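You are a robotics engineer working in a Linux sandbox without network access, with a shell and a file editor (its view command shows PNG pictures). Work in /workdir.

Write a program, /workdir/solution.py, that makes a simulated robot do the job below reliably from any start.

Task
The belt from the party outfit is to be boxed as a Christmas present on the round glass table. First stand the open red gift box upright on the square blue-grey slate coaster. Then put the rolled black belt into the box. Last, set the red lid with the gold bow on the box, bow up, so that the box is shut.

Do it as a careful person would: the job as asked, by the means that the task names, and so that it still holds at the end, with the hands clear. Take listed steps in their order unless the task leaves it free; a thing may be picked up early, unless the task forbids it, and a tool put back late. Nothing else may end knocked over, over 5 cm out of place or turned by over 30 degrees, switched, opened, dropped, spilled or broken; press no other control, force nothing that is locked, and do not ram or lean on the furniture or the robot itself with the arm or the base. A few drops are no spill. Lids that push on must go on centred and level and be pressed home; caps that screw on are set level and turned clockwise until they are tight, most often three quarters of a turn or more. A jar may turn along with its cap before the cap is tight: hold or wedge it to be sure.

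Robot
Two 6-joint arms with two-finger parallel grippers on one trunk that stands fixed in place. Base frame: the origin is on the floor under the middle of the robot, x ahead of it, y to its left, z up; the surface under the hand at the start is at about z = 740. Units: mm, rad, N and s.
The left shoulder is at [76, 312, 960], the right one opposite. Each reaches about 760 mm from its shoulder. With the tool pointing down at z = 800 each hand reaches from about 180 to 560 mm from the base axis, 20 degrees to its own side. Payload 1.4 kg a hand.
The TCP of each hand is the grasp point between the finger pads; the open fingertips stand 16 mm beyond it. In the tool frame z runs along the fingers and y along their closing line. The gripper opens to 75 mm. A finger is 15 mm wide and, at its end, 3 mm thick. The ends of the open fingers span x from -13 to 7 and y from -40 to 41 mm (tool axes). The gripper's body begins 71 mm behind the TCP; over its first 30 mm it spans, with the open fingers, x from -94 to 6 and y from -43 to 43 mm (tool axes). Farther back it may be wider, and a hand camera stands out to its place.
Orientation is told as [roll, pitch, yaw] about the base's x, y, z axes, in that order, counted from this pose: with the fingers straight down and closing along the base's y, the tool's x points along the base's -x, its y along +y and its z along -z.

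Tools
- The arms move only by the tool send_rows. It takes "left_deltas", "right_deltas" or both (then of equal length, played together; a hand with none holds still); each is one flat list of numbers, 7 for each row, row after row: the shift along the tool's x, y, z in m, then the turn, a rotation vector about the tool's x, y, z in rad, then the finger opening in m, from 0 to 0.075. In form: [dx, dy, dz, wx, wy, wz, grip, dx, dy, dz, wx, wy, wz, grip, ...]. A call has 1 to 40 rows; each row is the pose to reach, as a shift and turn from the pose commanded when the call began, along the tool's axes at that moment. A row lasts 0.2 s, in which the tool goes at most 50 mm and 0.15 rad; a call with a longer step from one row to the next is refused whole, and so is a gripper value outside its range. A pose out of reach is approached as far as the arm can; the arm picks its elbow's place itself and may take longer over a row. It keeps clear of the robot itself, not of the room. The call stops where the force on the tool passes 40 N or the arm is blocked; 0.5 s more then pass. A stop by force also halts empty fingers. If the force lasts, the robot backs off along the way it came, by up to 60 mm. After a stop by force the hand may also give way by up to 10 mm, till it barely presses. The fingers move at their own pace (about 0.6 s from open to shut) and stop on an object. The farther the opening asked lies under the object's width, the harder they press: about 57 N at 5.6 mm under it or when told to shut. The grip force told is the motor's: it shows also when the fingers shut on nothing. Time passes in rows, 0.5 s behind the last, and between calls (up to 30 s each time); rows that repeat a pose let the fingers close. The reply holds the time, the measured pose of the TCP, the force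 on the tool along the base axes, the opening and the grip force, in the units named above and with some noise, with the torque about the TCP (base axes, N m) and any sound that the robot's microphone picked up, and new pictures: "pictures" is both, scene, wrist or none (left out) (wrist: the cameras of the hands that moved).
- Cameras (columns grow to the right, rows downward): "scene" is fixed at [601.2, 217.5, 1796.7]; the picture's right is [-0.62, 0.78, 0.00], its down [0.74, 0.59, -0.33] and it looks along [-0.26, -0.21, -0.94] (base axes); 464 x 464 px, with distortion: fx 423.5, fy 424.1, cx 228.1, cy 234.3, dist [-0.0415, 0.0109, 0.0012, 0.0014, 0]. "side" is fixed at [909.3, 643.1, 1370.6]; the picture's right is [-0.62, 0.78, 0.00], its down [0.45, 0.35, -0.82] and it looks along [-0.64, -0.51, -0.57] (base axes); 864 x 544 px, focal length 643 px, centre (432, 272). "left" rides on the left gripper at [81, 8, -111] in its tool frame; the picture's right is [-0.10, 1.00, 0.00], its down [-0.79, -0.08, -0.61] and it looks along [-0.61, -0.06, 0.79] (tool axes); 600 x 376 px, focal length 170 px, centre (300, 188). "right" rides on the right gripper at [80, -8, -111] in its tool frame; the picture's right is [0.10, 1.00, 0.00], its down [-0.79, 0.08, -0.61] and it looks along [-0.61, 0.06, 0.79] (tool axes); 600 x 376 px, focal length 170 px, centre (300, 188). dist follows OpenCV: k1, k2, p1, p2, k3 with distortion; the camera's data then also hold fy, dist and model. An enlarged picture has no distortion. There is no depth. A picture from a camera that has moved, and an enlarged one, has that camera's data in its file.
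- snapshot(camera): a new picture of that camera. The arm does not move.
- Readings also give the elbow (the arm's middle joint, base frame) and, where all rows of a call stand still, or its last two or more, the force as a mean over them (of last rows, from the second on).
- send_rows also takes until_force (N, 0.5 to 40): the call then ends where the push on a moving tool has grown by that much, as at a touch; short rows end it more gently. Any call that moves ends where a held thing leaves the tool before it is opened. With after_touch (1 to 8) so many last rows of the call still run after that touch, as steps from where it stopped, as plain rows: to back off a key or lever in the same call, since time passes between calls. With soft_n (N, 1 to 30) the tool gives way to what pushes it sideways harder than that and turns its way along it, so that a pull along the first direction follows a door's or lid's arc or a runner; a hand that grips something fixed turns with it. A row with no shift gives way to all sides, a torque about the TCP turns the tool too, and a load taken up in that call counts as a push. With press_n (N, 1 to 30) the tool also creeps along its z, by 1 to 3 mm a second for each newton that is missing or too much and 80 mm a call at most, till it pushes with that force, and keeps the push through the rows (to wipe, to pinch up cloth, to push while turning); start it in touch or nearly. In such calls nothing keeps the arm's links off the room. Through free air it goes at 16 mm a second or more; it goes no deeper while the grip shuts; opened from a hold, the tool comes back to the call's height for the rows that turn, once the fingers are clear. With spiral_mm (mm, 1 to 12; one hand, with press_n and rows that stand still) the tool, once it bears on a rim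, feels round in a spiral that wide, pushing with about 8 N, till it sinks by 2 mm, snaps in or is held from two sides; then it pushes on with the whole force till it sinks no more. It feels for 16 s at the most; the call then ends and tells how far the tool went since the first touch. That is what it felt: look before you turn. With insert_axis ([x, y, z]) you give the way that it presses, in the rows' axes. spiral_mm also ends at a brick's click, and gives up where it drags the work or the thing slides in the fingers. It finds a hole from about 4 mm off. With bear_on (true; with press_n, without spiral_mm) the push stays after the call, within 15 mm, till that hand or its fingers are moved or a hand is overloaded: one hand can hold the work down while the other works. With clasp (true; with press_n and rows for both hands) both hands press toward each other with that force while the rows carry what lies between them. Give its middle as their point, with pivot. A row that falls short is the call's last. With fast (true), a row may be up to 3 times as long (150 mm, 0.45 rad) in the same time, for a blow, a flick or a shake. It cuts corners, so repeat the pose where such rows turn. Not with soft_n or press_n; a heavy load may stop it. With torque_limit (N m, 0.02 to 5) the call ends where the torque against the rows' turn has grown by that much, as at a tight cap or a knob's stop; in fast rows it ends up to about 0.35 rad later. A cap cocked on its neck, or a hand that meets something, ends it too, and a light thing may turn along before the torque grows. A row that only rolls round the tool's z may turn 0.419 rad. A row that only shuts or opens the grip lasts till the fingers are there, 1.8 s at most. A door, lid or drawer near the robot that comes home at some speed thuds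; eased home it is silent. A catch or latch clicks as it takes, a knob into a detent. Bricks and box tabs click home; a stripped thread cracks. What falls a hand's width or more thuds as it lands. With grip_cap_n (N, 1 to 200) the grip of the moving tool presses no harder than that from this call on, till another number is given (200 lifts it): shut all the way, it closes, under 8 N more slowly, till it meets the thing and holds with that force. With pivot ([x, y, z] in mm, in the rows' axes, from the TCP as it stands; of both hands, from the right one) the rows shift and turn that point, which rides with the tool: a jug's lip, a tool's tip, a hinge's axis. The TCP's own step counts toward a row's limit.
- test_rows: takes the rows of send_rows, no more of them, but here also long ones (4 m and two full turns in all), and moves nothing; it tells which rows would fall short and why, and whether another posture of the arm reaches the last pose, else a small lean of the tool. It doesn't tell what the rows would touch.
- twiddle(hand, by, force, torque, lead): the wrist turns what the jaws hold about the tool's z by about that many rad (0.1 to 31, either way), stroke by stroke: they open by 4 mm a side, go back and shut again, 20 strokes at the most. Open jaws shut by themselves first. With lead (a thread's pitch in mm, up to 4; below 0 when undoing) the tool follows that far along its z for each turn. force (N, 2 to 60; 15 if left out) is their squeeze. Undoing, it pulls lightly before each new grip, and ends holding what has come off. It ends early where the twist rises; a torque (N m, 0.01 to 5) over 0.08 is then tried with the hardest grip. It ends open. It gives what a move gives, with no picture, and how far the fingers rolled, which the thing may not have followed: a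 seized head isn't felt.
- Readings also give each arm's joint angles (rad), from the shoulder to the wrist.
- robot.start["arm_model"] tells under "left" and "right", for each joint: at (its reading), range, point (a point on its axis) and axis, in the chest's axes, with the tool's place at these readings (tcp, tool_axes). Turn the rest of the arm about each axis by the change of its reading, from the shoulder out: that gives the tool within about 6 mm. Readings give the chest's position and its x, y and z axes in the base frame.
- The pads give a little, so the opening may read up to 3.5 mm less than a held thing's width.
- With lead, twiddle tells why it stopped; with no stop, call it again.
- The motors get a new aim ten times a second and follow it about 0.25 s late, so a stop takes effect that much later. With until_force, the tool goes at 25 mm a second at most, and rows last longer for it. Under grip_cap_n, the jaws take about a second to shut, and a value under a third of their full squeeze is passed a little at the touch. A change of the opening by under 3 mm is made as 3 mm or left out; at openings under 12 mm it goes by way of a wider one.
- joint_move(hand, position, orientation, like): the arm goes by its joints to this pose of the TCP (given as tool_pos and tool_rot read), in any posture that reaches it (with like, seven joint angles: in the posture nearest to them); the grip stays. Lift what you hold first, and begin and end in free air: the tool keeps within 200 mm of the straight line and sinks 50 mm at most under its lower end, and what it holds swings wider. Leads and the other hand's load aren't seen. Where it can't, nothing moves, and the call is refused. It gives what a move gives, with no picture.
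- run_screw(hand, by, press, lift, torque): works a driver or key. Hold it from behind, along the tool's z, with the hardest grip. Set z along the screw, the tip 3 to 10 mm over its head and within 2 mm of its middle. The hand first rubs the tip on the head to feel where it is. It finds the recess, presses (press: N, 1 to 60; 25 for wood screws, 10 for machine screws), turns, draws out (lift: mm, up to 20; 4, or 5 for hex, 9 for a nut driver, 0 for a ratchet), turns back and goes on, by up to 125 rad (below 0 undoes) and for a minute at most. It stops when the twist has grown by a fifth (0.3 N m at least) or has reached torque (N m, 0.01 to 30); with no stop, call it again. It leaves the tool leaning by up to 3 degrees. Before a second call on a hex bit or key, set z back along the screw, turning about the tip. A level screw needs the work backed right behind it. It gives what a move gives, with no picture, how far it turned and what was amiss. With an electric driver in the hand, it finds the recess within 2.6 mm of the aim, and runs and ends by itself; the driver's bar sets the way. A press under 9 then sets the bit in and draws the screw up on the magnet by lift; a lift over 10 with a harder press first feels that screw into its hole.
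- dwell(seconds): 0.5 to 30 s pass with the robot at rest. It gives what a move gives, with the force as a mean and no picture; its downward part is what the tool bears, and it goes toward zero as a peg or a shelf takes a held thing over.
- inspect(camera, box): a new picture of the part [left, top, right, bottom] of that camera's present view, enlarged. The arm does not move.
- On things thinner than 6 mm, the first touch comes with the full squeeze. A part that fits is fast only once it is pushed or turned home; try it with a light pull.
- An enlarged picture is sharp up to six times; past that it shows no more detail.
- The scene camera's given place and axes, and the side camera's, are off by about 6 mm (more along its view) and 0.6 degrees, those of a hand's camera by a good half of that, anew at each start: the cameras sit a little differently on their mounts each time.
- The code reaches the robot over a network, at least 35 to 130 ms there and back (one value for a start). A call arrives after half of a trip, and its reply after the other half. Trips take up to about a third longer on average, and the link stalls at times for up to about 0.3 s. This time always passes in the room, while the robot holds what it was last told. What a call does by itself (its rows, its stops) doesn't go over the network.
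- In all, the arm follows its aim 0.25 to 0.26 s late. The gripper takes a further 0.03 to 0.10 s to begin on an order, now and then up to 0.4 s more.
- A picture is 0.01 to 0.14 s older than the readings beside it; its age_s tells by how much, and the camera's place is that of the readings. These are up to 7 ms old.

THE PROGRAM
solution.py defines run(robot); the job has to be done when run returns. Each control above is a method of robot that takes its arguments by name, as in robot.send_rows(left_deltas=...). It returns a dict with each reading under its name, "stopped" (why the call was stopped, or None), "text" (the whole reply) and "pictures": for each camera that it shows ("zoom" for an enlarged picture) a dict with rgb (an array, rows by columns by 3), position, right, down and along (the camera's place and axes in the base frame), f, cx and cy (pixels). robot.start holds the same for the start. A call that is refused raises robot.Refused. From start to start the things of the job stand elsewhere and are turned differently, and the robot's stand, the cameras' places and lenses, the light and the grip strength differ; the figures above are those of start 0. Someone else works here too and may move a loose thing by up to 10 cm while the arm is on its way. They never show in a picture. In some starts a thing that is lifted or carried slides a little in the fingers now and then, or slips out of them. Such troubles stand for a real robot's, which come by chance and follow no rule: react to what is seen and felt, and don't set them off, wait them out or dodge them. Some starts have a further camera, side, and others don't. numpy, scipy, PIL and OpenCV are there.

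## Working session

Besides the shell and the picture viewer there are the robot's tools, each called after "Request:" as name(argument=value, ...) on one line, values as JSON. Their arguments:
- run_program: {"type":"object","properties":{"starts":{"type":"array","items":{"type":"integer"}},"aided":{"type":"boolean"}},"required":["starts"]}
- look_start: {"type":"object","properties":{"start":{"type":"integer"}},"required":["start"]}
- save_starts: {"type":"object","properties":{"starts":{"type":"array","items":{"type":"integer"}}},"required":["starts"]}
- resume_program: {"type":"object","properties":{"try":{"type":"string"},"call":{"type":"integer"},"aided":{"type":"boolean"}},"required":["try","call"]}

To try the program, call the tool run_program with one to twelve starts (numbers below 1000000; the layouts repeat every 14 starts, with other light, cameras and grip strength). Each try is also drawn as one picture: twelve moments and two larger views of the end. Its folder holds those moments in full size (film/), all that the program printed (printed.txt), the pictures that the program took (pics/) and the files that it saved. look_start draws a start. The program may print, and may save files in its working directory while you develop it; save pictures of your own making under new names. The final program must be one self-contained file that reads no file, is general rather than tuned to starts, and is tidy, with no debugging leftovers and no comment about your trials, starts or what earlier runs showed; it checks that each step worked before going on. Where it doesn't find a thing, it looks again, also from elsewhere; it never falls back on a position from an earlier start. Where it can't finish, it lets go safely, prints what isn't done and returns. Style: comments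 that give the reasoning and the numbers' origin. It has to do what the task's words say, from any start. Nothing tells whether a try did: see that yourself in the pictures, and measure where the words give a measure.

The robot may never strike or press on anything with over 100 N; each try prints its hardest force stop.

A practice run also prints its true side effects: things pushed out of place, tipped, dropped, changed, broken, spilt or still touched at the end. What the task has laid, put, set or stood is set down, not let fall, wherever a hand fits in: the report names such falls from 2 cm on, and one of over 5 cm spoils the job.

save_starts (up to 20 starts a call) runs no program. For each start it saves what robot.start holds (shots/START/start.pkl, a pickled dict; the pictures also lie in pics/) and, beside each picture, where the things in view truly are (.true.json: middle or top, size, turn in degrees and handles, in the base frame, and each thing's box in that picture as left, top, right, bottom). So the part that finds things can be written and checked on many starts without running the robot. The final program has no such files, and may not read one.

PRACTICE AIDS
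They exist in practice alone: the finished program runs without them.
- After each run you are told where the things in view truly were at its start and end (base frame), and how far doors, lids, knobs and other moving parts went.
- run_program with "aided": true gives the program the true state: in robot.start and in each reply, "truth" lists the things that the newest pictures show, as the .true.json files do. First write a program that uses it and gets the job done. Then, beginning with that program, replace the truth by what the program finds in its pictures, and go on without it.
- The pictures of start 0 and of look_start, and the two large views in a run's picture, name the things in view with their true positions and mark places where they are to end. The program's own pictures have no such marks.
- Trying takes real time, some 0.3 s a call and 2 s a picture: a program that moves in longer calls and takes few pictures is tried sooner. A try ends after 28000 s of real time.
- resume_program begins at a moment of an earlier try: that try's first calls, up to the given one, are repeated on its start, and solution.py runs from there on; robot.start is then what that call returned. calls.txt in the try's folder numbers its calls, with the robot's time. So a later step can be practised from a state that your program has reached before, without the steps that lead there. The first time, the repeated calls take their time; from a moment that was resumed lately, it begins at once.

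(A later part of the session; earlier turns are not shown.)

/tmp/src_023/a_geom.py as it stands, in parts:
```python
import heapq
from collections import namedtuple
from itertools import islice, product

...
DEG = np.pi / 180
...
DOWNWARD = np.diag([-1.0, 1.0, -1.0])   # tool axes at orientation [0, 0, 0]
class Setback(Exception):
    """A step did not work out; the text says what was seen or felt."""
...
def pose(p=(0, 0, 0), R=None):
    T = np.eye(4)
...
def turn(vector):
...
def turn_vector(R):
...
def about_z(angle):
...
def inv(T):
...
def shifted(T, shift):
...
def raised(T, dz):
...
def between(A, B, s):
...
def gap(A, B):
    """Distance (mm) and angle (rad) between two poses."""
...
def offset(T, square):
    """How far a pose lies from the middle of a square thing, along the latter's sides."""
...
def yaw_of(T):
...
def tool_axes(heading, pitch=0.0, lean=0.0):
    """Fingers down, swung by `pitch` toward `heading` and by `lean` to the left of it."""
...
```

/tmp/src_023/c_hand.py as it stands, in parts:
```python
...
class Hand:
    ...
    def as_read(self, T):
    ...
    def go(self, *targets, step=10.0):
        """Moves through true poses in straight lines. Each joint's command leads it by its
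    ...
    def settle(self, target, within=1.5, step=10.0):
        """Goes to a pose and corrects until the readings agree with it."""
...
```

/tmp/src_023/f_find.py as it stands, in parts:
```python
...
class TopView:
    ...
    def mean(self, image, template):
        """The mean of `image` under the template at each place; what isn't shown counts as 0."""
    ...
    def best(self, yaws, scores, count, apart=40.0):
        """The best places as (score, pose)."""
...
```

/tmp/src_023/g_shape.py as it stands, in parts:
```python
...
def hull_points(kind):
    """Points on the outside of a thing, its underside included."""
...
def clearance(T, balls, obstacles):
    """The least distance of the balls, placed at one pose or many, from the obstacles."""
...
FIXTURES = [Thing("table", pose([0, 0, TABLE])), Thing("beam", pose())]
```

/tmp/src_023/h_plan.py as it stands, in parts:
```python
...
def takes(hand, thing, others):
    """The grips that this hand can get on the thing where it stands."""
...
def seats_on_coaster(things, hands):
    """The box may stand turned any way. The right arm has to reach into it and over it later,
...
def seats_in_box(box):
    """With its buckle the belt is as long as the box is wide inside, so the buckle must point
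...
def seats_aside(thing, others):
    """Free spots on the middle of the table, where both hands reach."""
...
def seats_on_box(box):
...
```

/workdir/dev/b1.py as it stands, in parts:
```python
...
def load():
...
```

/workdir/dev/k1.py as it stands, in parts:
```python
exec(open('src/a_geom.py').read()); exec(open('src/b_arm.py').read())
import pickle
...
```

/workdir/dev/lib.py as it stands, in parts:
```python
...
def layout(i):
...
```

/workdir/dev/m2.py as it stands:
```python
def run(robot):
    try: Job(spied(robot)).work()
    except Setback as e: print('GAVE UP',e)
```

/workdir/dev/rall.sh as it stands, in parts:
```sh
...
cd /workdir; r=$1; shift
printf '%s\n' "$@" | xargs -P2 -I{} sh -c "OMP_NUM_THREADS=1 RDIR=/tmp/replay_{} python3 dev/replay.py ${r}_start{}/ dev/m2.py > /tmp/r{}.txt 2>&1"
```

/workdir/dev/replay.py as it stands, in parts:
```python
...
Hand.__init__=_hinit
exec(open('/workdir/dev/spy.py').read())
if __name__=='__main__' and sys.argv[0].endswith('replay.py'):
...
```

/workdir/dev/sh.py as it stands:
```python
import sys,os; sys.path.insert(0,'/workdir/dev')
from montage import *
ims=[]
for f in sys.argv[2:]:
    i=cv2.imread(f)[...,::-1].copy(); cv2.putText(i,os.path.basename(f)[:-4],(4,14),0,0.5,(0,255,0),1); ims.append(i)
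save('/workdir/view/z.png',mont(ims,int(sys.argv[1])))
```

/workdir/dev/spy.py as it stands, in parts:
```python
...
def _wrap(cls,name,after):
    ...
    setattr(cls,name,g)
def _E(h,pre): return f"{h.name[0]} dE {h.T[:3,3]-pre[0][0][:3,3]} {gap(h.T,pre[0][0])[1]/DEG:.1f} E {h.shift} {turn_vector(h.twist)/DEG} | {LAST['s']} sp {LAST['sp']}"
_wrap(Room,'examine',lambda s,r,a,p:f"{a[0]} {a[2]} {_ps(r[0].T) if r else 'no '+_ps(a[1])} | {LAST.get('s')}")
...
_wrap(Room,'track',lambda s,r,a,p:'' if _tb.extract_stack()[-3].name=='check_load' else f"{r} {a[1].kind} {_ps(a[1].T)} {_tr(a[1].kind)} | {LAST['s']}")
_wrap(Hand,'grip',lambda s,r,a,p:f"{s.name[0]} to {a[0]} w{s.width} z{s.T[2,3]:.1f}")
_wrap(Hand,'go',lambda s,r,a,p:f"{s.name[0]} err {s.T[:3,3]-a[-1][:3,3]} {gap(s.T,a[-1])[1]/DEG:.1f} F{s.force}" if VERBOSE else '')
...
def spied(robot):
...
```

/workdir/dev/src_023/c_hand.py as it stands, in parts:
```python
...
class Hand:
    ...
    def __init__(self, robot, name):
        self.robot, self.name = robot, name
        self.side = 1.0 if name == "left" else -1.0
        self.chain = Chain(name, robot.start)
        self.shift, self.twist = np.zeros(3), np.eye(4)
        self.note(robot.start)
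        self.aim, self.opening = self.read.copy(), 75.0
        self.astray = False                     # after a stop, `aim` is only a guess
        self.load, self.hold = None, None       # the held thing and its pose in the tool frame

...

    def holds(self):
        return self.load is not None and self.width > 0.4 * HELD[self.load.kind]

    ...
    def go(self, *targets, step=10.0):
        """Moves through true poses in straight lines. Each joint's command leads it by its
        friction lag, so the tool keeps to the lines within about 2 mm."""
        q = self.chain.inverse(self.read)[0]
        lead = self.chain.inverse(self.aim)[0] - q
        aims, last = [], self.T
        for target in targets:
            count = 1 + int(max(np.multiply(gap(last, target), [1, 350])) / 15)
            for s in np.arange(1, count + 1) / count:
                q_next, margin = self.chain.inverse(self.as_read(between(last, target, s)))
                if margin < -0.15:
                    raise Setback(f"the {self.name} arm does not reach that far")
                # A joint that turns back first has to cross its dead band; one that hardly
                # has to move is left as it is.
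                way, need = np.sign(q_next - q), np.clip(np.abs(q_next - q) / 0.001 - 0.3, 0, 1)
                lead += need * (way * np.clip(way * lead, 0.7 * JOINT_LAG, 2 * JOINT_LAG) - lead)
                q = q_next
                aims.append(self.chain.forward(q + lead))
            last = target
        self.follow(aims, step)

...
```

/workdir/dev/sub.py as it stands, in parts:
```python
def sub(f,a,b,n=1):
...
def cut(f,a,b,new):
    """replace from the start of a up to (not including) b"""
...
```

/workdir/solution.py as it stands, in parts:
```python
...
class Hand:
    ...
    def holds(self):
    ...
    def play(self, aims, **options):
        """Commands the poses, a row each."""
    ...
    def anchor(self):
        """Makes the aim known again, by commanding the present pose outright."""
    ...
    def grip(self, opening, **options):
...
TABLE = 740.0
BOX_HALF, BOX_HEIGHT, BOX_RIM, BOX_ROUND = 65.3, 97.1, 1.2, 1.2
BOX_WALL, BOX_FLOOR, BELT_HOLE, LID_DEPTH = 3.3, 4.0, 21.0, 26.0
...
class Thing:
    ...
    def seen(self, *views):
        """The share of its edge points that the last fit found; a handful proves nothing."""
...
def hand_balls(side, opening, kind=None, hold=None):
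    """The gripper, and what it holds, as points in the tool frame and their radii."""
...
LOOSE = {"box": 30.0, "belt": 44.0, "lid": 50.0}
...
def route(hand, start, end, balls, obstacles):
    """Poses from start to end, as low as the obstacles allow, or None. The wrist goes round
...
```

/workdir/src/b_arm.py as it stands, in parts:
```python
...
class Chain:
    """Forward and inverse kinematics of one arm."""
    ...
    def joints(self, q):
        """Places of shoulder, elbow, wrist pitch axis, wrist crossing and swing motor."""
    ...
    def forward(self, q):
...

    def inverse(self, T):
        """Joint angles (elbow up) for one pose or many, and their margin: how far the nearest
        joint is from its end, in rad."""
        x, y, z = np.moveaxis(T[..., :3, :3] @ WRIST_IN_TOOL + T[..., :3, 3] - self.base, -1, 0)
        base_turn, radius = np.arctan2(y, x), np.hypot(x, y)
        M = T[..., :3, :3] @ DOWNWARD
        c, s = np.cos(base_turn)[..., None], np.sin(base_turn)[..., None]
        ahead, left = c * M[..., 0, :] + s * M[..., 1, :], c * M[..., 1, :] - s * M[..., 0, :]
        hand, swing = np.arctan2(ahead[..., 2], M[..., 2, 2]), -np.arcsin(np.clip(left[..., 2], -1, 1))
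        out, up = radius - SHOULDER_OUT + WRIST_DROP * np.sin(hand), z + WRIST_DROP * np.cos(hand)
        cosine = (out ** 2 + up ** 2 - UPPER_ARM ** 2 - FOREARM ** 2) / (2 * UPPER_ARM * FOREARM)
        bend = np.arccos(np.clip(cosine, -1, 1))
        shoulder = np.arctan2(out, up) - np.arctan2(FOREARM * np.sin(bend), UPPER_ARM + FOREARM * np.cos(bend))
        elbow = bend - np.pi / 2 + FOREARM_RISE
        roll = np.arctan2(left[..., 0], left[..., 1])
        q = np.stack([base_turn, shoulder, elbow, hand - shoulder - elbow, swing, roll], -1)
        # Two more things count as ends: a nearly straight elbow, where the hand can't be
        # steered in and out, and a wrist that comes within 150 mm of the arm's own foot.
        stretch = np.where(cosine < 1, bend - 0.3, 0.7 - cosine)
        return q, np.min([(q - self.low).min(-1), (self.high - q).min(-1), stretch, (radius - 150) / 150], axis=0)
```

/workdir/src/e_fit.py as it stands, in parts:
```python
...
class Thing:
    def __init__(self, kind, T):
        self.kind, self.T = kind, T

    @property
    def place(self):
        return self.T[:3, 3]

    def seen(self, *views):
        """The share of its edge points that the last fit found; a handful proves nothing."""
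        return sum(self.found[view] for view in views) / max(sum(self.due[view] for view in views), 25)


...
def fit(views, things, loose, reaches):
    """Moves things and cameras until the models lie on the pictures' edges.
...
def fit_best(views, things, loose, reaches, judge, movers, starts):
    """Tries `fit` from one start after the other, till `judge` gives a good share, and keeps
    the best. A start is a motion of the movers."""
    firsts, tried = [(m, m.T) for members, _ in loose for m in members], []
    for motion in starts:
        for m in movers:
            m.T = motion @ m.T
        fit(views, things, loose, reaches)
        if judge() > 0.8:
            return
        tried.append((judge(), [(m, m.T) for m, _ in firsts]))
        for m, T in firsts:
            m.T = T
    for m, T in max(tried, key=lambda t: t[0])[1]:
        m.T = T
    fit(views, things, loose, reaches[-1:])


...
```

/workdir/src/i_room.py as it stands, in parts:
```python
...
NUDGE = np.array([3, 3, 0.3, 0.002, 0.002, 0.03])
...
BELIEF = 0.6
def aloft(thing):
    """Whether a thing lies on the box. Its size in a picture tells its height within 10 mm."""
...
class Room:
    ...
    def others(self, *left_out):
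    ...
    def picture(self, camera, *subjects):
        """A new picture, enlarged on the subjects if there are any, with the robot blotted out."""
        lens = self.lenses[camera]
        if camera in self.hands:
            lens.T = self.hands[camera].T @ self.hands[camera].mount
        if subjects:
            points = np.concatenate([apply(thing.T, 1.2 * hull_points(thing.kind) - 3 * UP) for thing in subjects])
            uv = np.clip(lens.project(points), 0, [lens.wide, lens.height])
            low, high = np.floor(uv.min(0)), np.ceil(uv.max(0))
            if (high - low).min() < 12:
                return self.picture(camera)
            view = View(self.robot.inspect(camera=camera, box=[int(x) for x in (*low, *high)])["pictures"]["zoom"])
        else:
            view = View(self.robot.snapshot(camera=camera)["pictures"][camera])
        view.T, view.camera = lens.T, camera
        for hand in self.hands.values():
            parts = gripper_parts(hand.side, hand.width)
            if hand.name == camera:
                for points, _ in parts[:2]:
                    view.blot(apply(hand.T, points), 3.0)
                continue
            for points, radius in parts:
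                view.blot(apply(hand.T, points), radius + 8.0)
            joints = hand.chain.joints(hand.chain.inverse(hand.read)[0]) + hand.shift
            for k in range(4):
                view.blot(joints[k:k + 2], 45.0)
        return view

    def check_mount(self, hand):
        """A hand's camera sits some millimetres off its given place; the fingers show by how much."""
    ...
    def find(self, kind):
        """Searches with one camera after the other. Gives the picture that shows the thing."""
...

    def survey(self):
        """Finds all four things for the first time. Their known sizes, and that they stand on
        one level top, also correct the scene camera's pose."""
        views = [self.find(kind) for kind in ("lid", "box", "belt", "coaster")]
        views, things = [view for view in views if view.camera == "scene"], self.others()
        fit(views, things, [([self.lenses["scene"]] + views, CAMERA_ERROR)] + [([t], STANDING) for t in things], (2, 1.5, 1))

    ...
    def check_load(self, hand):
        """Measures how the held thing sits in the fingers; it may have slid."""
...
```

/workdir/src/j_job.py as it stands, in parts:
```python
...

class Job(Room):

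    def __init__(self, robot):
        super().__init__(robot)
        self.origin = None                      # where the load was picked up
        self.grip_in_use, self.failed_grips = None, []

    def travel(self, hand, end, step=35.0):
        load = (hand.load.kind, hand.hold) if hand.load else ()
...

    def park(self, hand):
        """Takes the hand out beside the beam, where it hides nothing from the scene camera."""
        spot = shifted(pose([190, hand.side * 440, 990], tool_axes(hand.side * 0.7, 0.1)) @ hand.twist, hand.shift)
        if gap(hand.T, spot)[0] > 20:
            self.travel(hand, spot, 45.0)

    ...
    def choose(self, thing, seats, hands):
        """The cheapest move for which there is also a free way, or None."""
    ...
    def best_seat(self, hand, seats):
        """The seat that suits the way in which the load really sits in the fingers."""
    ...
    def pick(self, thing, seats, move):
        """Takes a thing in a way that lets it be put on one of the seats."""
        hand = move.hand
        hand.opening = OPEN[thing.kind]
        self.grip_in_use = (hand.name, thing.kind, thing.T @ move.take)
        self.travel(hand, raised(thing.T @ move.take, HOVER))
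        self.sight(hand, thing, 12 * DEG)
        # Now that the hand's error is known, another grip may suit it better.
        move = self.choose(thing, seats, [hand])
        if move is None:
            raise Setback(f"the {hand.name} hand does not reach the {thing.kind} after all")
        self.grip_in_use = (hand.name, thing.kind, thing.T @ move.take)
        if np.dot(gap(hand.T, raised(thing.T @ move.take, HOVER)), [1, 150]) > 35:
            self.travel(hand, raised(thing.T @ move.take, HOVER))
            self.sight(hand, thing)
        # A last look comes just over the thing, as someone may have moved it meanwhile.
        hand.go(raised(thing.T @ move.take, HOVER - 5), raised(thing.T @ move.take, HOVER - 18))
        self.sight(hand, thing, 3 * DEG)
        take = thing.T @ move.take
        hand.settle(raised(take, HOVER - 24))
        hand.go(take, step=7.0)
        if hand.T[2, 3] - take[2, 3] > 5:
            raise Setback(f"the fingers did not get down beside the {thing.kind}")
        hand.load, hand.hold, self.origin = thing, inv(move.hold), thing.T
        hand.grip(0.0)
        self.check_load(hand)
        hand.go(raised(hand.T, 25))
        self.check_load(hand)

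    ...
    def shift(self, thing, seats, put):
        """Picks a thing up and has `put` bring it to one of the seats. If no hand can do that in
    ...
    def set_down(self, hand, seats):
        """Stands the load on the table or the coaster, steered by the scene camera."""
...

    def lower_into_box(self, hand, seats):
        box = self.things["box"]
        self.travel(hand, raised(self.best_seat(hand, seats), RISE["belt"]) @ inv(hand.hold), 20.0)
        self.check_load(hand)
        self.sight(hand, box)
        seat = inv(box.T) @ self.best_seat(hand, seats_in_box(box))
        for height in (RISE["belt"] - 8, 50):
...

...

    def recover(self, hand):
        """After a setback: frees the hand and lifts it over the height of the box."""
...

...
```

```bash
cd /workdir && grep -v " go " /tmp/r11.txt | tail -8 | cut -c1-250; grep -E "^ *(4[5-9]|5[0-9]) " runs/023_start11/log.txt | grep -v " go " | cut -c1-250; grep -E "^ 6[3-7] check" /tmp/r16.txt; python3 dev/sh.py 3 /tmp/replay_16/o063.jpg /tmp/replay_16/o065.jpg /tmp/replay_16/o067.jpg /tmp/replay_12/o115.jpg /tmp/replay_12/o116.jpg /tmp/replay_12/o021.jpg
```

```text
 36 choose box left c0.7 pitch 25 m0.49/0.83 skew 0 seat [363.3 213.5 744. ] y-30.6 t0.0
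 39 sight l dE [4.  3.9 2. ] 4.5 E [4.  3.9 2. ] [ 3.6 -1.6 -2.2] | box:153of200/190of200 coa:35of39/0of0 sp [0.8 1.5 0.4 0.2 0.2 0.5]
 39 choose box left c0.8 pitch 20 m0.35/0.78 skew 0 seat [363.3 213.5 744. ] y149.4 t0.0
 43 sight l dE [-2.4 -3.4 -0.7] 8.5 E [1.6 0.6 1.2] [-3.7  1.3  1.1] | lid:70of70/52of52 box:159of222/204of225 coa:87of98/8of9 sp [0.9 0.5 0.4 0.1 0.1 0.2]
 46 sight l dE [ 1.8  1.2 -3.6] 0.3 E [ 3.4  1.8 -2.3] [-3.7  1.7  1. ] | lid:27of27/28of28 box:170of227/202of228 coa:94of98/5of7 sp [1.1 0.5 0.4 0.1 0.2 0.2]
Setback: the fingers did not get down beside the box.
 52 examine lid scene no [567.9 -30.6 740. ] y174.1 t0.0 | lid:0of190 box:0of48 bel:6of75 coa:3of51
DIVERGED at 54 snapshot recorded inspect
 46 sight l dE [ 1.8  1.2 -3.6] 0.3 E [ 3.4  1.8 -2.3] [-3.7  1.7  1. ] | lid:27of27/28of28 box:170of227/202of228 coa:94of98/5of7 sp [1.1 0.5 0.4 0.1 0.2 0.2]
 51 grip l to 0.0 w2.2 z825.1
 52 check_load d [-1.2 -0.7 -1.3] [-0.1  0.1 -0.2] w2.2 | box:175of177 [581.2 225.3 738.5] y76.4 t0.2 true [576.0, 221.0, 789.0] y-104.0 t0 foot 740.0
 54 check_load d [-0.   0.2 -0.2] [ 0. -0.  0.] w2.2 | box:174of177 [577.7 224.7 757.2] y76.3 t0.8 true [575.0, 221.0, 806.0] y-104.0 t1 foot 756.0
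 57 check_load d [-0.   0.7 -0. ] [ 0.3  0.  -0.1] w2.2 | box:177of177 [361.9 212.6 766.9] y-120.6 t0.4 true [366.0, 207.0, 813.0] y60.0 t9 foot 752.0
 59 watch_load l dE [ 2.1 -1.8  7.7] 8.8 E [ 5.6 -0.1  5.4] [ 3.1 -2.9 -2. ] | box:102of103/177of177 coa:0of0/11of11 sp [0.6 0.5 1.5 0.2 0.3 0.3]
 63 check_load d [-2.7 -2.9  0.3] [-0.2 -0.4 -0.7] w36.7 | bel:213of228 [ 477.7 -218.   740. ] y-114.0 t0.4 true [467.0, -237.0, 759.0] y-114.0 t1 foot 739.0
 65 check_load d [ 3.8 -1.1  3.6] [1.6 0.7 0. ] w36.7 | bel:131of218 [ 466.7 -222.1  759.1] y-114.1 t0.5 true [458.0, -238.0, 774.0] y-114.0 t2 foot 751.0
 67 check_load d [-3.4  0.7 -3.4] [-1.8 -0.6  0.1] w36.7 | bel:200of228 box:0of71 [462.8  61.1 847.1] y-98.8 t2.4 true [457.0, 39.0, 865.0] y-98.0 t3 foot 843.0
```

View /workdir/view/z.png

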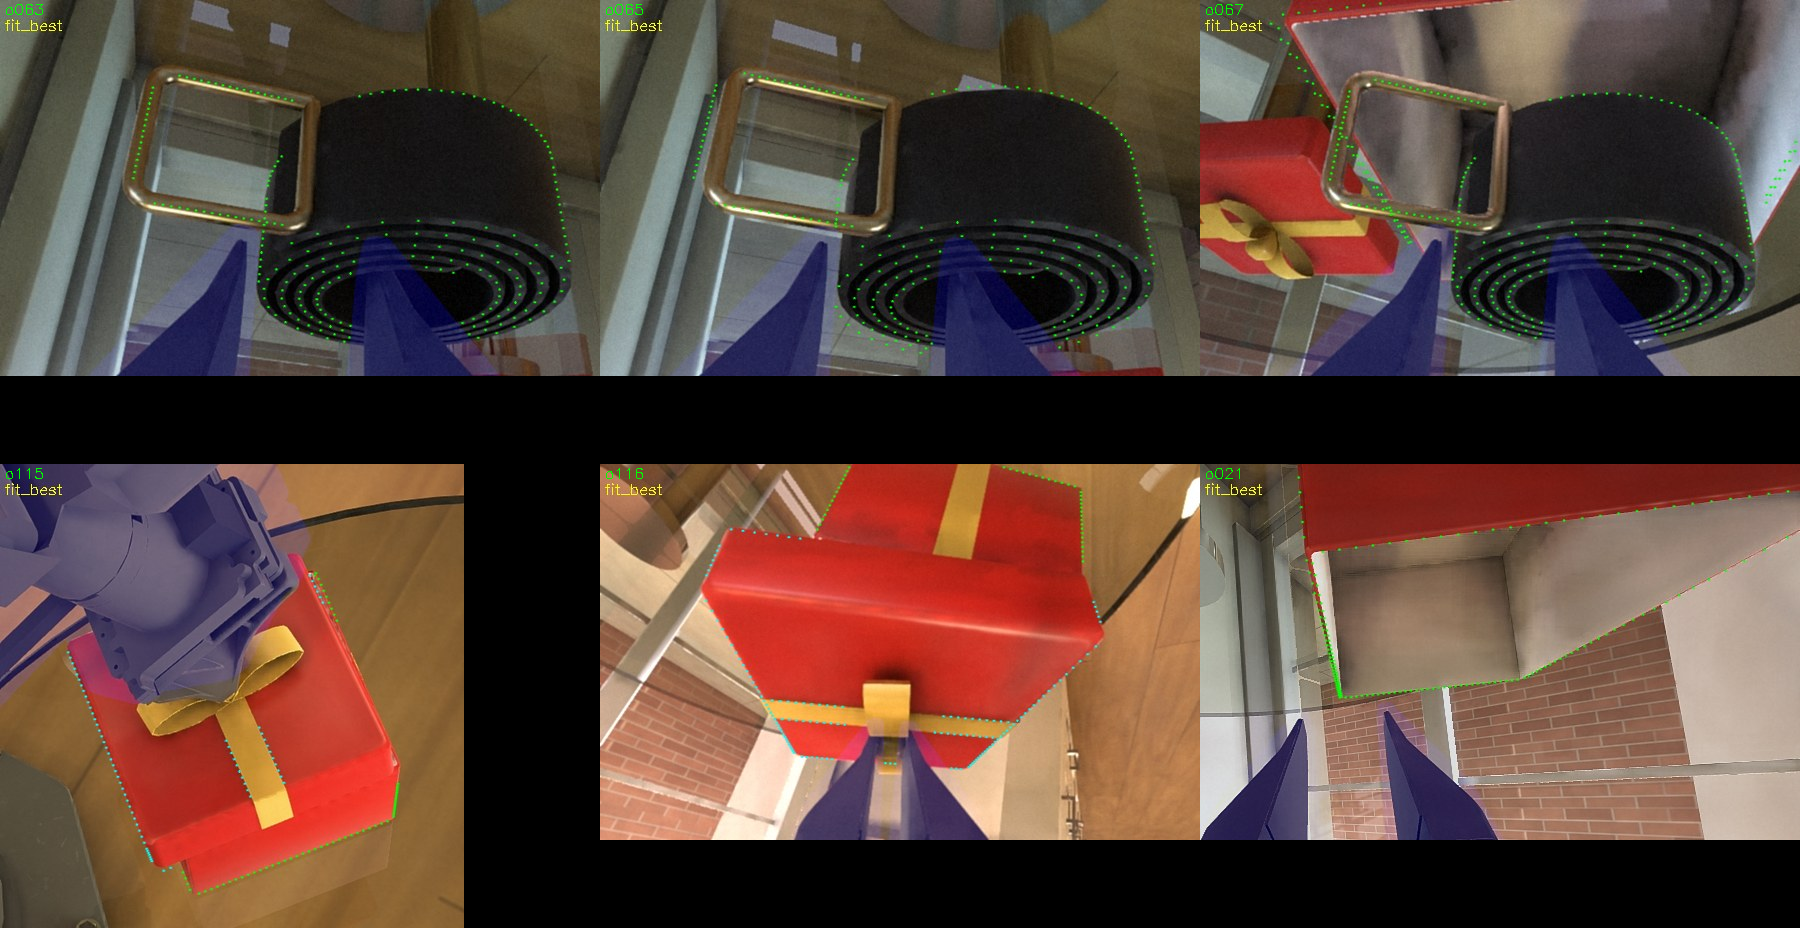

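```bash
cd /workdir && cat > dev/e1.py <<'E'
exec(open('/workdir/dev/lib.py').read())
import re
D=[]
for d in sorted(glob.glob('/workdir/runs/02[1-9]_*')+glob.glob('/workdir/runs/03*')):
    if not os.path.exists(d+'/replies.pkl') or not os.path.exists(d+'/log.txt'): continue
    rec=[]; f=open(d+'/replies.pkl','rb')
    try:
        while True: rec.append(pickle.load(f))
    except EOFError: pass
    st=rec[0][2]; seq={'l':[],'r':[]}
    for l in open(d+'/log.txt'):
        m=re.match(r'\s*(\d+) (sight|watch_load) (\w) dE \[.*?\] \S+ E \[(.*?)\] \[(.*?)\].*sp \[(.*?)\]',l)
        if not m: continue
        n=int(m.group(1)); name={'l':'left','r':'right'}[m.group(3)]
        while name+'_tool_pos' not in rec[n][2]: n-=1
        r=rec[n][2]; read=pose(r[name+'_tool_pos'],Rotation.from_euler('xyz',r[name+'_tool_rot']).as_matrix()@DOWNWARD)
        sh,tw,sp=(np.array(m.group(k).split(),float) for k in (4,5,6)); ch=Chain(name,st)
        seq[m.group(3)].append(dict(read=read,T=shifted(read@pose(R=turn(tw*DEG)),sh),q=ch.inverse(read)[0],ch=ch,sp=sp,n=n,d=d[-11:],what=m.group(2)))
    D+=[s for s in seq.values() if s]
pickle.dump([[{k:v for k,v in x.items() if k!='ch'}|{'base':x['ch'].base} for x in s] for s in D],open('/tmp/err.pkl','wb'))
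def err(x): return np.r_[x['T'][:3,3]-x['read'][:3,3],turn_vector(x['T']@inv(x['read']))]
def jac(x):
    T0=x['ch'].forward(x['q']); J=[]
    for e in np.eye(6):
        T=x['ch'].forward(x['q']+1e-4*e); J.append(np.r_[T[:3,3]-T0[:3,3],turn_vector(T@inv(T0))]/1e-4)
    return np.array(J).T
def toolJ(x): return np.r_[np.zeros((3,3)),x['read'][:3,:3]]
def preJ(x): return np.r_[np.zeros((3,3)),x['read'][:3,:3]@about_z(x['q'][5])]
baseJ=lambda x: np.r_[np.zeros((3,3)),np.eye(3)]
shiftJ=lambda x: np.r_[np.eye(3),np.zeros((3,3))]
def evaluate(name,H,sig,wander=0.0,noise=(1.5,0.4),last=False):
    E=[];F=[]
    for s in D:
        P=np.diag(np.square(sig)); m=np.zeros(len(sig)); prev=None
        for x in s:
            h=H(x); big=prev is not None and np.dot(gap(prev['read'],x['read']),[1,200])>120
            if big: P=P+np.diag(np.square(wander*np.array(sig))); E.append(err(x)-h@m)
            R=np.diag(np.r_[np.hypot(noise[0],x['sp'][:3]),np.hypot(noise[1],x['sp'][3:])*DEG]**2)
            if last: P=P+np.diag(np.square(sig))
            K=P@h.T@np.linalg.inv(h@P@h.T+R); m=m+K@(err(x)-h@m); P=P-K@h@P; prev=x
    E=np.array(E); a,b=np.linalg.norm(E[:,:3],axis=1),np.linalg.norm(E[:,3:],axis=1)/DEG
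    print(f'{name:28s} n{len(E)} mm 50/90/max',np.percentile(a,[50,90,100]),'deg',np.percentile(b,[50,90,100]))
if __name__=='__main__':
    evaluate('none',lambda x:0*np.c_[shiftJ(x)],[1]*3)
    for n,f in (('tool',toolJ),('preroll',preJ),('base',baseJ)): evaluate(n,lambda x:np.c_[shiftJ(x),f(x)],[10]*3+[.05]*3,last=True)
    for w in (0.1,0.3,0.6):
        evaluate(f'joints w{w}',lambda x:np.c_[shiftJ(x),jac(x)],[5]*3+[.01,.01,.015,.04,.04,.04],w)
        evaluate(f'joints+tool+pre w{w}',lambda x:np.c_[shiftJ(x),jac(x),toolJ(x),preJ(x)],[5]*3+[.01,.01,.015,.03,.03,.03]+[.02]*6,w)
E
python3 dev/e1.py
```

```text
none                         n88 mm 50/90/max [ 9.07 21.5  32.61] deg [3.19 4.76 6.8 ]
tool                         n88 mm 50/90/max [ 6.22 12.93 18.74] deg [1.49 4.16 8.99]
preroll                      n88 mm 50/90/max [ 6.22 12.93 18.74] deg [1.1  2.32 5.43]
base                         n88 mm 50/90/max [ 6.22 12.93 18.74] deg [1.51 3.29 5.9 ]
joints w0.1                  n88 mm 50/90/max [ 3.76  8.51 13.24] deg [0.66 1.69 5.34]
joints+tool+pre w0.1         n88 mm 50/90/max [ 4.16  9.59 16.1 ] deg [0.8  2.1  5.33]
joints w0.3                  n88 mm 50/90/max [ 4.21  8.37 13.12] deg [0.7  1.75 5.22]
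joints+tool+pre w0.3         n88 mm 50/90/max [ 4.37  9.6  16.1 ] deg [0.87 2.1  5.23]
joints w0.6                  n88 mm 50/90/max [ 4.38  8.5  13.23] deg [0.7  1.76 5.15]
joints+tool+pre w0.6         n88 mm 50/90/max [ 4.85 10.33 16.13] deg [0.9  2.02 5.2 ]
```

```bash
cd /workdir && cat > dev/e2.py <<'E'
import sys; __name__='x'; exec(open('/workdir/dev/e1.py').read())
def ev(name,sig,keep):
    E=[];B=[]
    for s in D:
        S=np.diag(np.square(sig)); m=np.zeros(9); prev=None
        for x in s:
            h=np.c_[shiftJ(x),jac(x)]; big=prev is not None and np.dot(gap(prev['read'],x['read']),[1,200])>120
            if big: E.append(err(x)-h@m)
            m=m*keep; m=m+S@h.T@np.linalg.solve(h@S@h.T,err(x)-h@m); prev=x; B.append(m)
    E=np.array(E); a,b=np.linalg.norm(E[:,:3],axis=1),np.linalg.norm(E[:,3:],axis=1)/DEG
    print(f'{name:44s} mm 50/90/max',np.percentile(a,[50,90,100]),'deg',np.percentile(b,[50,90,100])); return np.array(B)
for keep in (1,0):
  for sig in ([5]*3+[.01,.01,.015,.04,.04,.04],[5]*3+[.02]*6,[3]*3+[.02]*6,[8]*3+[.02]*6,[5,5,3]+[.02,.02,.02,.03,.03,.03],[2]*3+[.02,.02,.02,.03,.03,.03]):
    B=ev(f'{keep} {sig}',sig,keep)
print(B.mean(0)*np.r_[1,1,1,[57]*6],B.std(0)*np.r_[1,1,1,[57]*6])
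for sig in ([5]*3+[.02]*6,[3]*3+[.02]*6,[5,5,3]+[.02,.02,.02,.03,.03,.03]):
    for w in (0.05,0.15): evaluate(f'KF {w}',lambda x:np.c_[shiftJ(x),jac(x)],sig,w)
E
python3 dev/e2.py
```

```text
1 [5, 5, 5, 0.01, 0.01, 0.015, 0.04, 0.04, 0.04] mm 50/90/max [ 5.07  8.96 13.03] deg [0.73 1.74 5.28]
1 [5, 5, 5, 0.02, 0.02, 0.02, 0.02, 0.02, 0.02] mm 50/90/max [ 5.21 10.37 16.77] deg [0.73 1.84 5.28]
1 [3, 3, 3, 0.02, 0.02, 0.02, 0.02, 0.02, 0.02] mm 50/90/max [ 5.68 11.69 22.06] deg [0.78 1.85 5.28]
1 [8, 8, 8, 0.02, 0.02, 0.02, 0.02, 0.02, 0.02] mm 50/90/max [ 5.52 10.17 15.44] deg [0.74 1.8  5.27]
1 [5, 5, 3, 0.02, 0.02, 0.02, 0.03, 0.03, 0.03] mm 50/90/max [ 5.04 10.27 18.87] deg [0.75 1.84 5.28]
1 [2, 2, 2, 0.02, 0.02, 0.02, 0.03, 0.03, 0.03] mm 50/90/max [ 7.04 13.98 27.74] deg [0.78 1.96 5.29]
0 [5, 5, 5, 0.01, 0.01, 0.015, 0.04, 0.04, 0.04] mm 50/90/max [ 5.12  9.05 13.14] deg [0.78 1.74 5.28]
0 [5, 5, 5, 0.02, 0.02, 0.02, 0.02, 0.02, 0.02] mm 50/90/max [ 5.82 10.35 17.61] deg [0.76 1.79 5.28]
0 [3, 3, 3, 0.02, 0.02, 0.02, 0.02, 0.02, 0.02] mm 50/90/max [ 6.44 12.14 23.95] deg [0.79 1.86 5.28]
0 [8, 8, 8, 0.02, 0.02, 0.02, 0.02, 0.02, 0.02] mm 50/90/max [ 5.58 10.16 15.43] deg [0.78 1.77 5.27]
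0 [5, 5, 3, 0.02, 0.02, 0.02, 0.03, 0.03, 0.03] mm 50/90/max [ 5.55 10.71 19.26] deg [0.77 1.8  5.28]
0 [2, 2, 2, 0.02, 0.02, 0.02, 0.03, 0.03, 0.03] mm 50/90/max [ 6.95 14.07 29.  ] deg [0.8  2.01 5.28]
[ 1.05  0.8   0.27 -0.01  0.71 -0.63  0.62  0.05  0.05] [4.28 2.99 1.94 1.29 1.75 2.6  4.04 1.77 1.98]
KF 0.05                      n88 mm 50/90/max [ 3.95  9.49 14.59] deg [0.74 1.78 5.42]
KF 0.15                      n88 mm 50/90/max [ 3.96  9.47 14.59] deg [0.74 1.8  5.37]
KF 0.05                      n88 mm 50/90/max [ 4.12 10.87 18.12] deg [0.77 1.77 5.42]
KF 0.15                      n88 mm 50/90/max [ 4.52 10.81 18.12] deg [0.78 1.77 5.38]
KF 0.05                      n88 mm 50/90/max [ 3.73  9.18 14.06] deg [0.71 1.77 5.41]
KF 0.15                      n88 mm 50/90/max [ 3.81  9.24 14.06] deg [0.73 1.77 5.34]
```

```bash
cd /workdir && python3 - <<'E'
exec(open('dev/sub.py').read())
sub('src/b_arm.py','''    def inverse(self, T):
        """Joint angles (elbow up) for one pose or many, and their margin: how far the nearest
        joint is from its end, in rad."""''','''    def inverse(self, T, bias=0.0):
        """Joint angles (elbow up, less `bias`) for one pose or many, and their margin: how far
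        the nearest joint is from its end, in rad."""''')
sub('src/b_arm.py','swing, roll], -1)\n','swing, roll], -1) - bias\n')
sub('src/c_hand.py','''/ 1000


class''','''/ 1000
# How the true pose differs from the read one: mostly by the wrist's joints (rad) being off,
# for the rest by a plain shift (mm). This split carries over best from posture to posture.
JOINT_ERROR, SHIFT_ERROR = np.array([0.01, 0.01, 0.015, 0.04, 0.04, 0.04]), 5.0


class''')
sub('src/c_hand.py','self.shift, self.twist = np.zeros(3), np.eye(4)','self.shift, self.bias = np.zeros(3), np.zeros(6)')
cut('src/c_hand.py','    @property\n    def T','    def holds','''    def as_true(self, read):
        return shifted(self.chain.forward(self.chain.inverse(read)[0] + self.bias), self.shift)

    @property
    def T(self):
        return self.as_true(self.read)

    @T.setter
    def T(self, true):
        def change(T):
            return np.r_[T[:3, 3] - self.read[:3, 3], turn_vector(T @ inv(self.read))]

        q = self.chain.inverse(self.read)[0]
        causes = np.column_stack([SHIFT_ERROR * np.eye(6, 3)] + [change(self.chain.forward(q + d)) for d in np.diag(JOINT_ERROR)])
        self.shift = SHIFT_ERROR * (np.linalg.pinv(causes) @ change(true))[:3]
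        self.bias = self.chain.inverse(shifted(true, -self.shift))[0] - q

    def solve(self, T):
        """The joint readings at which the tool is truly at T, and their margin."""
        return self.chain.inverse(shifted(T, -self.shift), self.bias)

    def margin(self, T):
        return self.solve(T)[1]

''')
sub('src/c_hand.py','self.chain.inverse(self.as_read(between(last, target, s)))','self.solve(between(last, target, s))')
sub('src/i_room.py','hand.chain.joints(hand.chain.inverse(hand.read)[0]) + hand.shift','hand.chain.joints(hand.chain.inverse(hand.read)[0] + hand.bias) + hand.shift')
sub('src/j_job.py','spot = shifted(pose([190, hand.side * 440, 990], tool_axes(hand.side * 0.7, 0.1)) @ hand.twist, hand.shift)','spot = hand.as_true(pose([190, hand.side * 440, 990], tool_axes(hand.side * 0.7, 0.1)))')
sub('dev/spy.py',"E {h.shift} {turn_vector(h.twist)/DEG}","E {h.T[:3,3]-h.read[:3,3]} {turn_vector(inv(h.read)@h.T)/DEG}")
# narrow contender
sub('src/e_fit.py','''    the best. A start is a motion of the movers."""''','''    the best. A start is a motion of the movers. The last try searches only narrowly, which
    can't be led astray by edges in the background."""''')
sub('src/e_fit.py','''    for motion in starts:
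        for m in movers:
            m.T = motion @ m.T
        fit(views, things, loose, reaches)''','''    for motion, widths in chain(zip(starts, repeat(reaches)), [(pose(), reaches[-3:])]):
        for m in movers:
            m.T = motion @ m.T
        fit(views, things, loose, widths)''')
sub('src/a_geom.py','from itertools import islice, product','from itertools import chain, islice, product, repeat')
sub('src/j_job.py','''        hand.go(raised(hand.T, 25))
        self.check_load(hand)''','''        hand.settle(raised(hand.T, 25), within=10)
        self.check_load(hand)''')
E
grep -n "twist\|as_read" src/*.py dev/spy.py dev/h2.py; cat dev/h2.py
```

```text
exec(open('/workdir/dev/lib.py').read())
from multiprocessing import Pool
cv2.setNumThreads(1)
class Rb: pass
def desc(m,th):
    h=m.hand; T=th.T@m.take; P=m.seat@m.hold
    q,m1=h.chain.inverse(T); q2,m2=h.chain.inverse(P)
    return f"{h.name[0]} c{m.cost:.1f} p{np.arccos(-T[2,2])/DEG:.0f} h{wrap(yaw_of(T[:3,:3]@DOWNWARD)-q[0])/DEG:.0f}>{wrap(yaw_of(P[:3,:3]@DOWNWARD)-q2[0])/DEG:.0f} m{m1:.2f}/{m2:.2f} sk{gap(m.take,m.hold)[1]/DEG:.0f}"
def one(i):
    s,th=layout(i); r=Rb(); r.start=s; J=Job(r); J.things=th
    out=f'{i:2d}'
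    for kind in ('box','belt','lid'):
        t0=time.time()
        seats=list({'box':lambda:seats_on_coaster(th,J.hands),'belt':lambda:seats_in_box(th['box']),'lid':lambda:seats_on_box(th['box'])}[kind]())
        m=J.choose(th[kind],seats,J.hands.values())
        if not m: out+=f' | {kind} NONE'; continue
        out+=f' | {kind} {desc(m,th[kind])} {time.time()-t0:.1f}s'
        th[kind].T=m.seat
        if kind=='belt': del th['belt']
    return out
if __name__=='__main__':
  with Pool(2) as P:
    for o in P.imap(one,range(14)): print(o)
```

```bash
cd /workdir && cat > dev/h4.py <<'E'
exec(open('/workdir/dev/lib.py').read())
from multiprocessing import Pool
cv2.setNumThreads(1)
class Rb: pass
def seats_of(kind,th,J): return list({'box':lambda:seats_on_coaster(th,J.hands),'belt':lambda:seats_in_box(th['box']),'lid':lambda:seats_on_box(th['box'])}[kind]())
def one(i):
    s,th=layout(i); r=Rb(); r.start=s; J=Job(r); J.things=th; rng=np.random.default_rng(i)
    out=f'{i:2d} '+' '.join(f'{k[:3]}{np.round(t.place[:2]).astype(int)}' for k,t in th.items()); bad=[]
    for kind in ('box','belt','lid'):
        seats=seats_of(kind,th,J); T0=th[kind].T; res=''
        for a in np.arange(8)*np.pi/4+rng.uniform(0,.7):
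            T=shifted(T0,about_z(a)@[rng.uniform(70,100),0,0]); th[kind].T=T
            room=clearance(T,(hull_points(kind),0),J.others(th[kind])+FIXTURES[1:])
            if room<12: res+='-'; continue
            m=J.choose(th[kind],seats,J.hands.values())
            if m: res+='.' if m.cost<6 else 'o'; continue
            m=J.choose(th[kind],list(seats_aside(th[kind],J.others(th[kind]))),J.hands.values())
            res+='R' if m else 'X'; bad.append(f"     {res[-1]} {kind} {np.round(T[:2,3])} yaw {yaw_of(T)/DEG:.0f} room {room:.0f} takes {[len(takes(h,th[kind],J.others(th[kind]))) for h in J.hands.values()]}")
        out+=f' | {res}'
        th[kind].T=T0; m=J.choose(th[kind],seats,J.hands.values()); th[kind].T=m.seat
        if kind=='belt': del th['belt']
    return '\n'.join([out]+bad)
if __name__=='__main__':
  with Pool(2) as P:
    for o in P.imap(one,range(14)): print(o,flush=True)
E
time OMP_NUM_THREADS=1 timeout 560 python3 dev/h4.py; cat shots/0/pics/000_scene.true.json | head -c 1500
```

```text
 0 box[577 167] coa[418 142] bel[ 329 -223] lid[ 517 -132] | ...---.. | -..RR... | ........
     R belt [ 258. -214.] yaw -99 room 43 takes [1, 8]
     R belt [ 256. -279.] yaw -99 room 40 takes [0, 7]
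 1 box[549 232] coa[361  90] bel[ 435 -134] lid[ 631 -112] | .....-.. | -.-..... | ........
 2 box[580 236] coa[463  52] bel[ 474 -219] lid[701 -30] | .....-.. | ........ | XX.-...X
     X lid [774. -10.] yaw -139 room 130 takes [0, 0]
     X lid [740.  40.] yaw -139 room 88 takes [0, 0]
     X lid [774. -71.] yaw -139 room 164 takes [0, 0]
 3 box[456 216] coa[301 -16] bel[ 411 -260] lid[641 -91] | ........ | ........ | X......X
     X lid [711. -54.] yaw 110 room 229 takes [0, 0]
     X lid [ 721. -116.] yaw 110 room 249 takes [0, 0]
 4 box[500 133] coa[339 179] bel[ 322 -232] lid[554 -98] | ..--.-.. | ...oX... | ........
     X belt [ 230. -269.] yaw -101 room 14 takes [0, 0]
 5 box[560 175] coa[419  77] bel[ 435 -243] lid[574 -32] | ...----. | ........ | ..--....
 6 box[479 196] coa[354 -11] bel[ 277 -218] lid[ 567 -147] | ........ | .-.---.. | ..-.....
 7 box[531 282] coa[354 168] bel[ 438 -208] lid[624  31] | ....-... | ........ | ........
 8 box[682 201] coa[383 243] bel[ 437 -108] lid[654  -1] | .....--- | o....oRR | ........
     R belt [ 463. -182.] yaw -126 room 125 takes [0, 39]
     R belt [ 516. -146.] yaw -126 room 62 takes [0, 39]
 9 box[533 193] coa[325 185] bel[ 345 -208] lid[578 -28] | ...----. | ....-... | ........
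10 box[612 170] coa[416 126] bel[ 366 -194] lid[727 -45] | ...--.-. | ........ | XX.....X
     X lid [824. -36.] yaw -148 room 265 takes [0, 0]
     X lid [776.  14.] yaw -148 room 198 takes [0, 0]
     X lid [788. -95.] yaw -148 room 274 takes [0, 0]
11 box[548 157] coa[359 209] bel[ 394 -102] lid[564 -37] | ...----- | -.....R- | ........
     R belt [ 432. -184.] yaw -152 room 59 takes [0, 32]
12 box[695 159] coa[386 128] bel[ 321 -237] lid[ 525 -152] | ........ | ....R..- | ........
     R belt [ 253. -284.] yaw 89 room 40 takes [0, 11]
13 box[675 183] coa[461 133] bel[ 416 -242] lid[ 576 -214] | ....-... | -......- | ........
{"time_s": 0.0, "things": [{"name": "gift box", "centre": [577.0, 167.0, 788.0], "size": [131.0, 131.0, 97.0], "yaw": -95.0, "tilt": 0, "foot_top_z": [740.0, 837.0], "box": [177, 318, 261, 405]}, {"name": "slate coaster", "centre": [418.0, 142.0, 742.0], "size": [95.0, 95.0, 4.0], "yaw": -42.0, "tilt": 0, "foot_top_z": [740.0, 744.0], "box": [230, 283, 274, 327]}, {"name": "rolled belt", "centre": [326.0, -240.0, 759.0], "size": [124.0, 86.0, 38.0], "yaw": -99.0, "tilt": 1, "foot_top_z": [739.0, 778.0], "box": [144, 173, 181, 211]}, {"name": "gift box", "top": [577.0, 167.0, 744.0], "size": [124.0, 124.0], "yaw": -95.0}, {"name": "gift box lid", "centre": [517.0, -132.0, 766.0], "size": [139.0, 139.0, 52.0], "yaw": 68.0, "tilt": 0, "foot_top_z": [740.0, 792.0], "box": [108, 232, 180, 305]}]}
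real	0m30.369s
user	0m52.320s
sys	0m0.202s
```

```bash
cd /workdir && python3 - <<'E'
exec(open('dev/sub.py').read())
sub('src/a_geom.py','import heapq','''"""Boxes a belt as a present: the box onto the coaster, the belt into the box, the lid on top.

The arms are soft and their readings several millimetres and degrees off, so all fine work is
steered by eye. Models of the four things are fitted to the edges in the pictures: the fixed
camera tells where the things are, and a hand's own camera where that hand is against them.

The job runs as a loop. With the hands out of the way the table is looked over, and the first
step that isn't done is tried. If something goes wrong, the load is put back and the loop goes
round again; so each step is checked, and what has been moved or has slipped is found anew.
"""
import heapq''')
sub('src/a_geom.py','product, repeat','product, repeat, takewhile')
cut('src/j_job.py','class Job','    def park(','''STEPS = ("standing the box on the coaster", "putting the belt into the box", "shutting the box with the lid")
ROUNDS = 16         # three steps and a last look; the rest is for setbacks


class Job(Room):

    def __init__(self, robot):
        super().__init__(robot)
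        self.troubles = (Setback, robot.Refused)
        self.surveyed, self.steps_done = False, 0
        self.origin = None                      # where the load was picked up
        self.grip_in_use, self.failed_grips = None, []

    def way(self, hand, end):
        load = (hand.load.kind, hand.hold) if hand.load else ()
        balls = hand_balls(hand.side, hand.width, *load)
        path = route(hand, hand.T, end, balls, self.others(hand.load) + FIXTURES)
        if path is None:
            raise Setback(f"the {hand.name} hand has no free way")
        return path

    def travel(self, hand, end, step=35.0):
        hand.go(*self.way(hand, end), step=step)

''')
sub('src/j_job.py','''    def lower_into_box(''','''    def stand_on_coaster(self, hand, seats):
        """The coaster gets a last look before the box covers it, as someone may have moved it."""
        coaster = self.things["coaster"]
        path = self.way(hand, raised(self.best_seat(hand, seats), 25) @ inv(hand.hold))
        lead_in = list(takewhile(lambda T: offset(T @ hand.hold, coaster.T) > 150, path))
        if len(lead_in) > 3:
            hand.go(*lead_in, step=20.0)
        if self.gone(coaster):
            raise Setback("the coaster is not where it was")
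        self.set_down(hand, seats)

    def lower_into_box(''')
sub('src/i_room.py','''    def survey(self):''','''    def gone(self, thing):
        """Whether the scene camera sees enough of the thing's place to tell that it is empty."""
        view, probe = self.picture("scene", thing), Thing(thing.kind, thing.T)
        fit([view], [probe] + self.others(thing), [([probe], NUDGE)], (3, 1.5, 1))
        return probe.due[view] > 25 and probe.seen(view) < BELIEF / 2

    def survey(self):''')
cut('src/j_job.py','    def recover(',None,'''    def feel_down(self, hand):
        """The last resort: straight down until the load bears on something, and open there.
        12 N stand out from the joints' friction and do the card no harm."""
        depth = max(hand.load.place[2] - TABLE, 0) + 25
        with suppress(Setback):
            hand.play(list(raised(hand.aim, -np.linspace(0, depth, 40))), until_force=12)
        hand.anchor()
        kind, hand.load = hand.load.kind, None
        hand.grip(LOOSE[kind])

    def recover(self, hand, set_free):
        """After a setback: frees the hand and lifts it over the height of the box."""
        hand.anchor()
        if hand.holds():
            set_free(hand)
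        elif hand.load:
            # What has slipped out is looked for on the table, first of all under the hand.
            hand.load.T = pose([*hand.load.place[:2], TABLE], about_z(yaw_of(hand.load.T)))
            hand.load = None
        lifts = np.arange(0, TABLE + 180 - hand.T[2, 3], 10)
        lifts = lifts[hand.margin(raised(hand.T, lifts)) > -0.05]
        if len(lifts):
            hand.go(raised(hand.T, lifts[-1]), step=15.0)

    def recover_both(self):
        for hand in self.hands.values():
            for set_free in (self.put_back, self.put_back, self.feel_down):
                try:
                    self.recover(hand, set_free)
                    break
                except self.troubles as trouble:
                    print(f"Setback while letting go: {trouble}.")

    def park_both(self):
        for hand in self.hands.values():
            self.park(hand)

    def next_step(self):
        """Looks the table over, with the hands out of the way, for the first step not done.
        Gives it as the arguments of `shift`, or None."""
        things = self.things
        self.find("lid")
        lid, box = things["lid"], things["box"]
        if self.shut:
            # The lid hides the box, but tells where it stands.
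            box.T = raised(lid.T, LID_DEPTH - BOX_HEIGHT)
            self.steps_done = 3 if offset(box.T, things["coaster"].T) < 25 else 0
            return None if self.steps_done else (lid, [], None)
        if not aloft(lid):
            self.find("box")
            box = things["box"]
            if offset(box.T, things["coaster"].T) > 90:
                self.find("coaster")
            if "belt" in things:
                self.find("belt")
                if offset(things["belt"].T, box.T) < 30 and not aloft(things["belt"]):
                    del things["belt"]          # from now on it goes with the box
            # Up to 18 mm off the middle, the box still covers the whole coaster.
            if offset(box.T, things["coaster"].T) > (12 if "belt" in things else 18):
                self.steps_done = 0
                return box, seats_on_coaster(things, self.hands), self.stand_on_coaster
            if "belt" in things:
                self.steps_done = 1
                return things["belt"], seats_in_box(box), self.lower_into_box
        self.steps_done = 2
        return lid, seats_on_box(box), self.fit_on_box

    def work(self):
        for _ in range(ROUNDS):
            self.grip_in_use = None
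            try:
                self.park_both()
                if not self.surveyed:
                    for hand in self.hands.values():
                        self.check_mount(hand)
                    self.survey()
                    self.surveyed = True
                step = self.next_step()
                self.park_both()
                if step is None:
                    return
                self.shut = False
                self.shift(*step)
            except self.troubles as trouble:
                print(f"Setback: {trouble}.")
                if self.grip_in_use:
                    self.failed_grips.append(self.grip_in_use)
                self.recover_both()
        with suppress(*self.troubles):
            self.park_both()


def run(robot):
    job = Job(robot)
    job.work()
    if job.steps_done == len(STEPS):
        print("Done: the belt is in the shut box, which stands on the coaster.")
    else:
        print("Not done: " + "; ".join(STEPS[job.steps_done:]) + ".")
''')
sub('src/a_geom.py','from itertools','from contextlib import suppress\nfrom itertools')
open('dev/m1.py','w').write('''_run=run
def run(robot):
    import contextlib
    with contextlib.redirect_stdout(open('log.txt','w',buffering=1)): _run(spied(robot))
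    print(''.join(l[:130].rstrip()+'\\n' for l in open('log.txt') if l.startswith(('Setback','GAVE','   !!','Not','Done'))))
''')
open('dev/m2.py','w').write('''_run=run
def run(robot): _run(spied(robot))
''')
sub('dev/spy.py',"_wrap(Hand,'grip'","_wrap(Room,'gone',lambda s,r,a,p:f\"{r} | {LAST['s']}\")\n_wrap(Hand,'grip'")
E
dev/build.sh && wc solution.py && python3 -m pyflakes solution.py 2>&1 | head
```

```text
 1639 10972 83201 solution.py
python3.13: No module named pyflakes
```

Request:
run_program(starts=[17,18])

```text
start 17: the program ran to its end; ended at 187 s after 145 calls; force stops 0; side effects: none; picture: runs/024_start17/film.png
truly, at the start (base frame, mm): gift box middle [456.0, 216.0, 788.0], turned 112.0 degrees; slate coaster middle [301.0, -16.0, 742.0], turned 33.0 degrees; rolled belt middle [416.0, -244.0, 759.0], turned 72.0 degrees; gift box top [456.0, 216.0, 744.0], turned 112.0 degrees; gift box lid middle [641.0, -91.0, 766.0], turned 110.0 degrees
truly, at the end (base frame, mm): gift box middle [301.0, -18.0, 793.0], turned 49.0 degrees; slate coaster middle [301.0, -16.0, 742.0], turned 33.0 degrees; rolled belt middle [304.0, -14.0, 767.0], turned 95.0 degrees; gift box top [301.0, -18.0, 748.0], turned 49.0 degrees; gift box lid middle [302.0, -18.0, 841.0], turned -131.0 degrees
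Setback: the fingers did not get down beside the lid.
Done: the belt is in the shut box, which stands on the coaster.

start 18: the program ran to its end; ended at 171 s after 127 calls; force stops 0; side effects: none; picture: runs/024_start18/film.png
truly, at the start (base frame, mm): gift box middle [500.0, 133.0, 788.0], turned -152.0 degrees; slate coaster middle [339.0, 179.0, 742.0], turned 36.0 degrees; rolled belt middle [319.0, -249.0, 759.0], turned -101.0 degrees; gift box top [500.0, 133.0, 744.0], turned -152.0 degrees; gift box lid middle [554.0, -98.0, 766.0], turned 101.0 degrees; grey power bank middle [752.0, -556.0, 914.0], turned -94.0 degrees
truly, at the end (base frame, mm): gift box middle [340.0, 180.0, 793.0], turned 150.0 degrees; slate coaster middle [339.0, 179.0, 742.0], turned 36.0 degrees; rolled belt middle [336.0, 175.0, 767.0], turned -76.0 degrees; gift box top [340.0, 180.0, 748.0], turned 150.0 degrees; gift box lid middle [341.0, 181.0, 841.0], turned 60.0 degrees
Done: the belt is in the shut box, which stands on the coaster.
```

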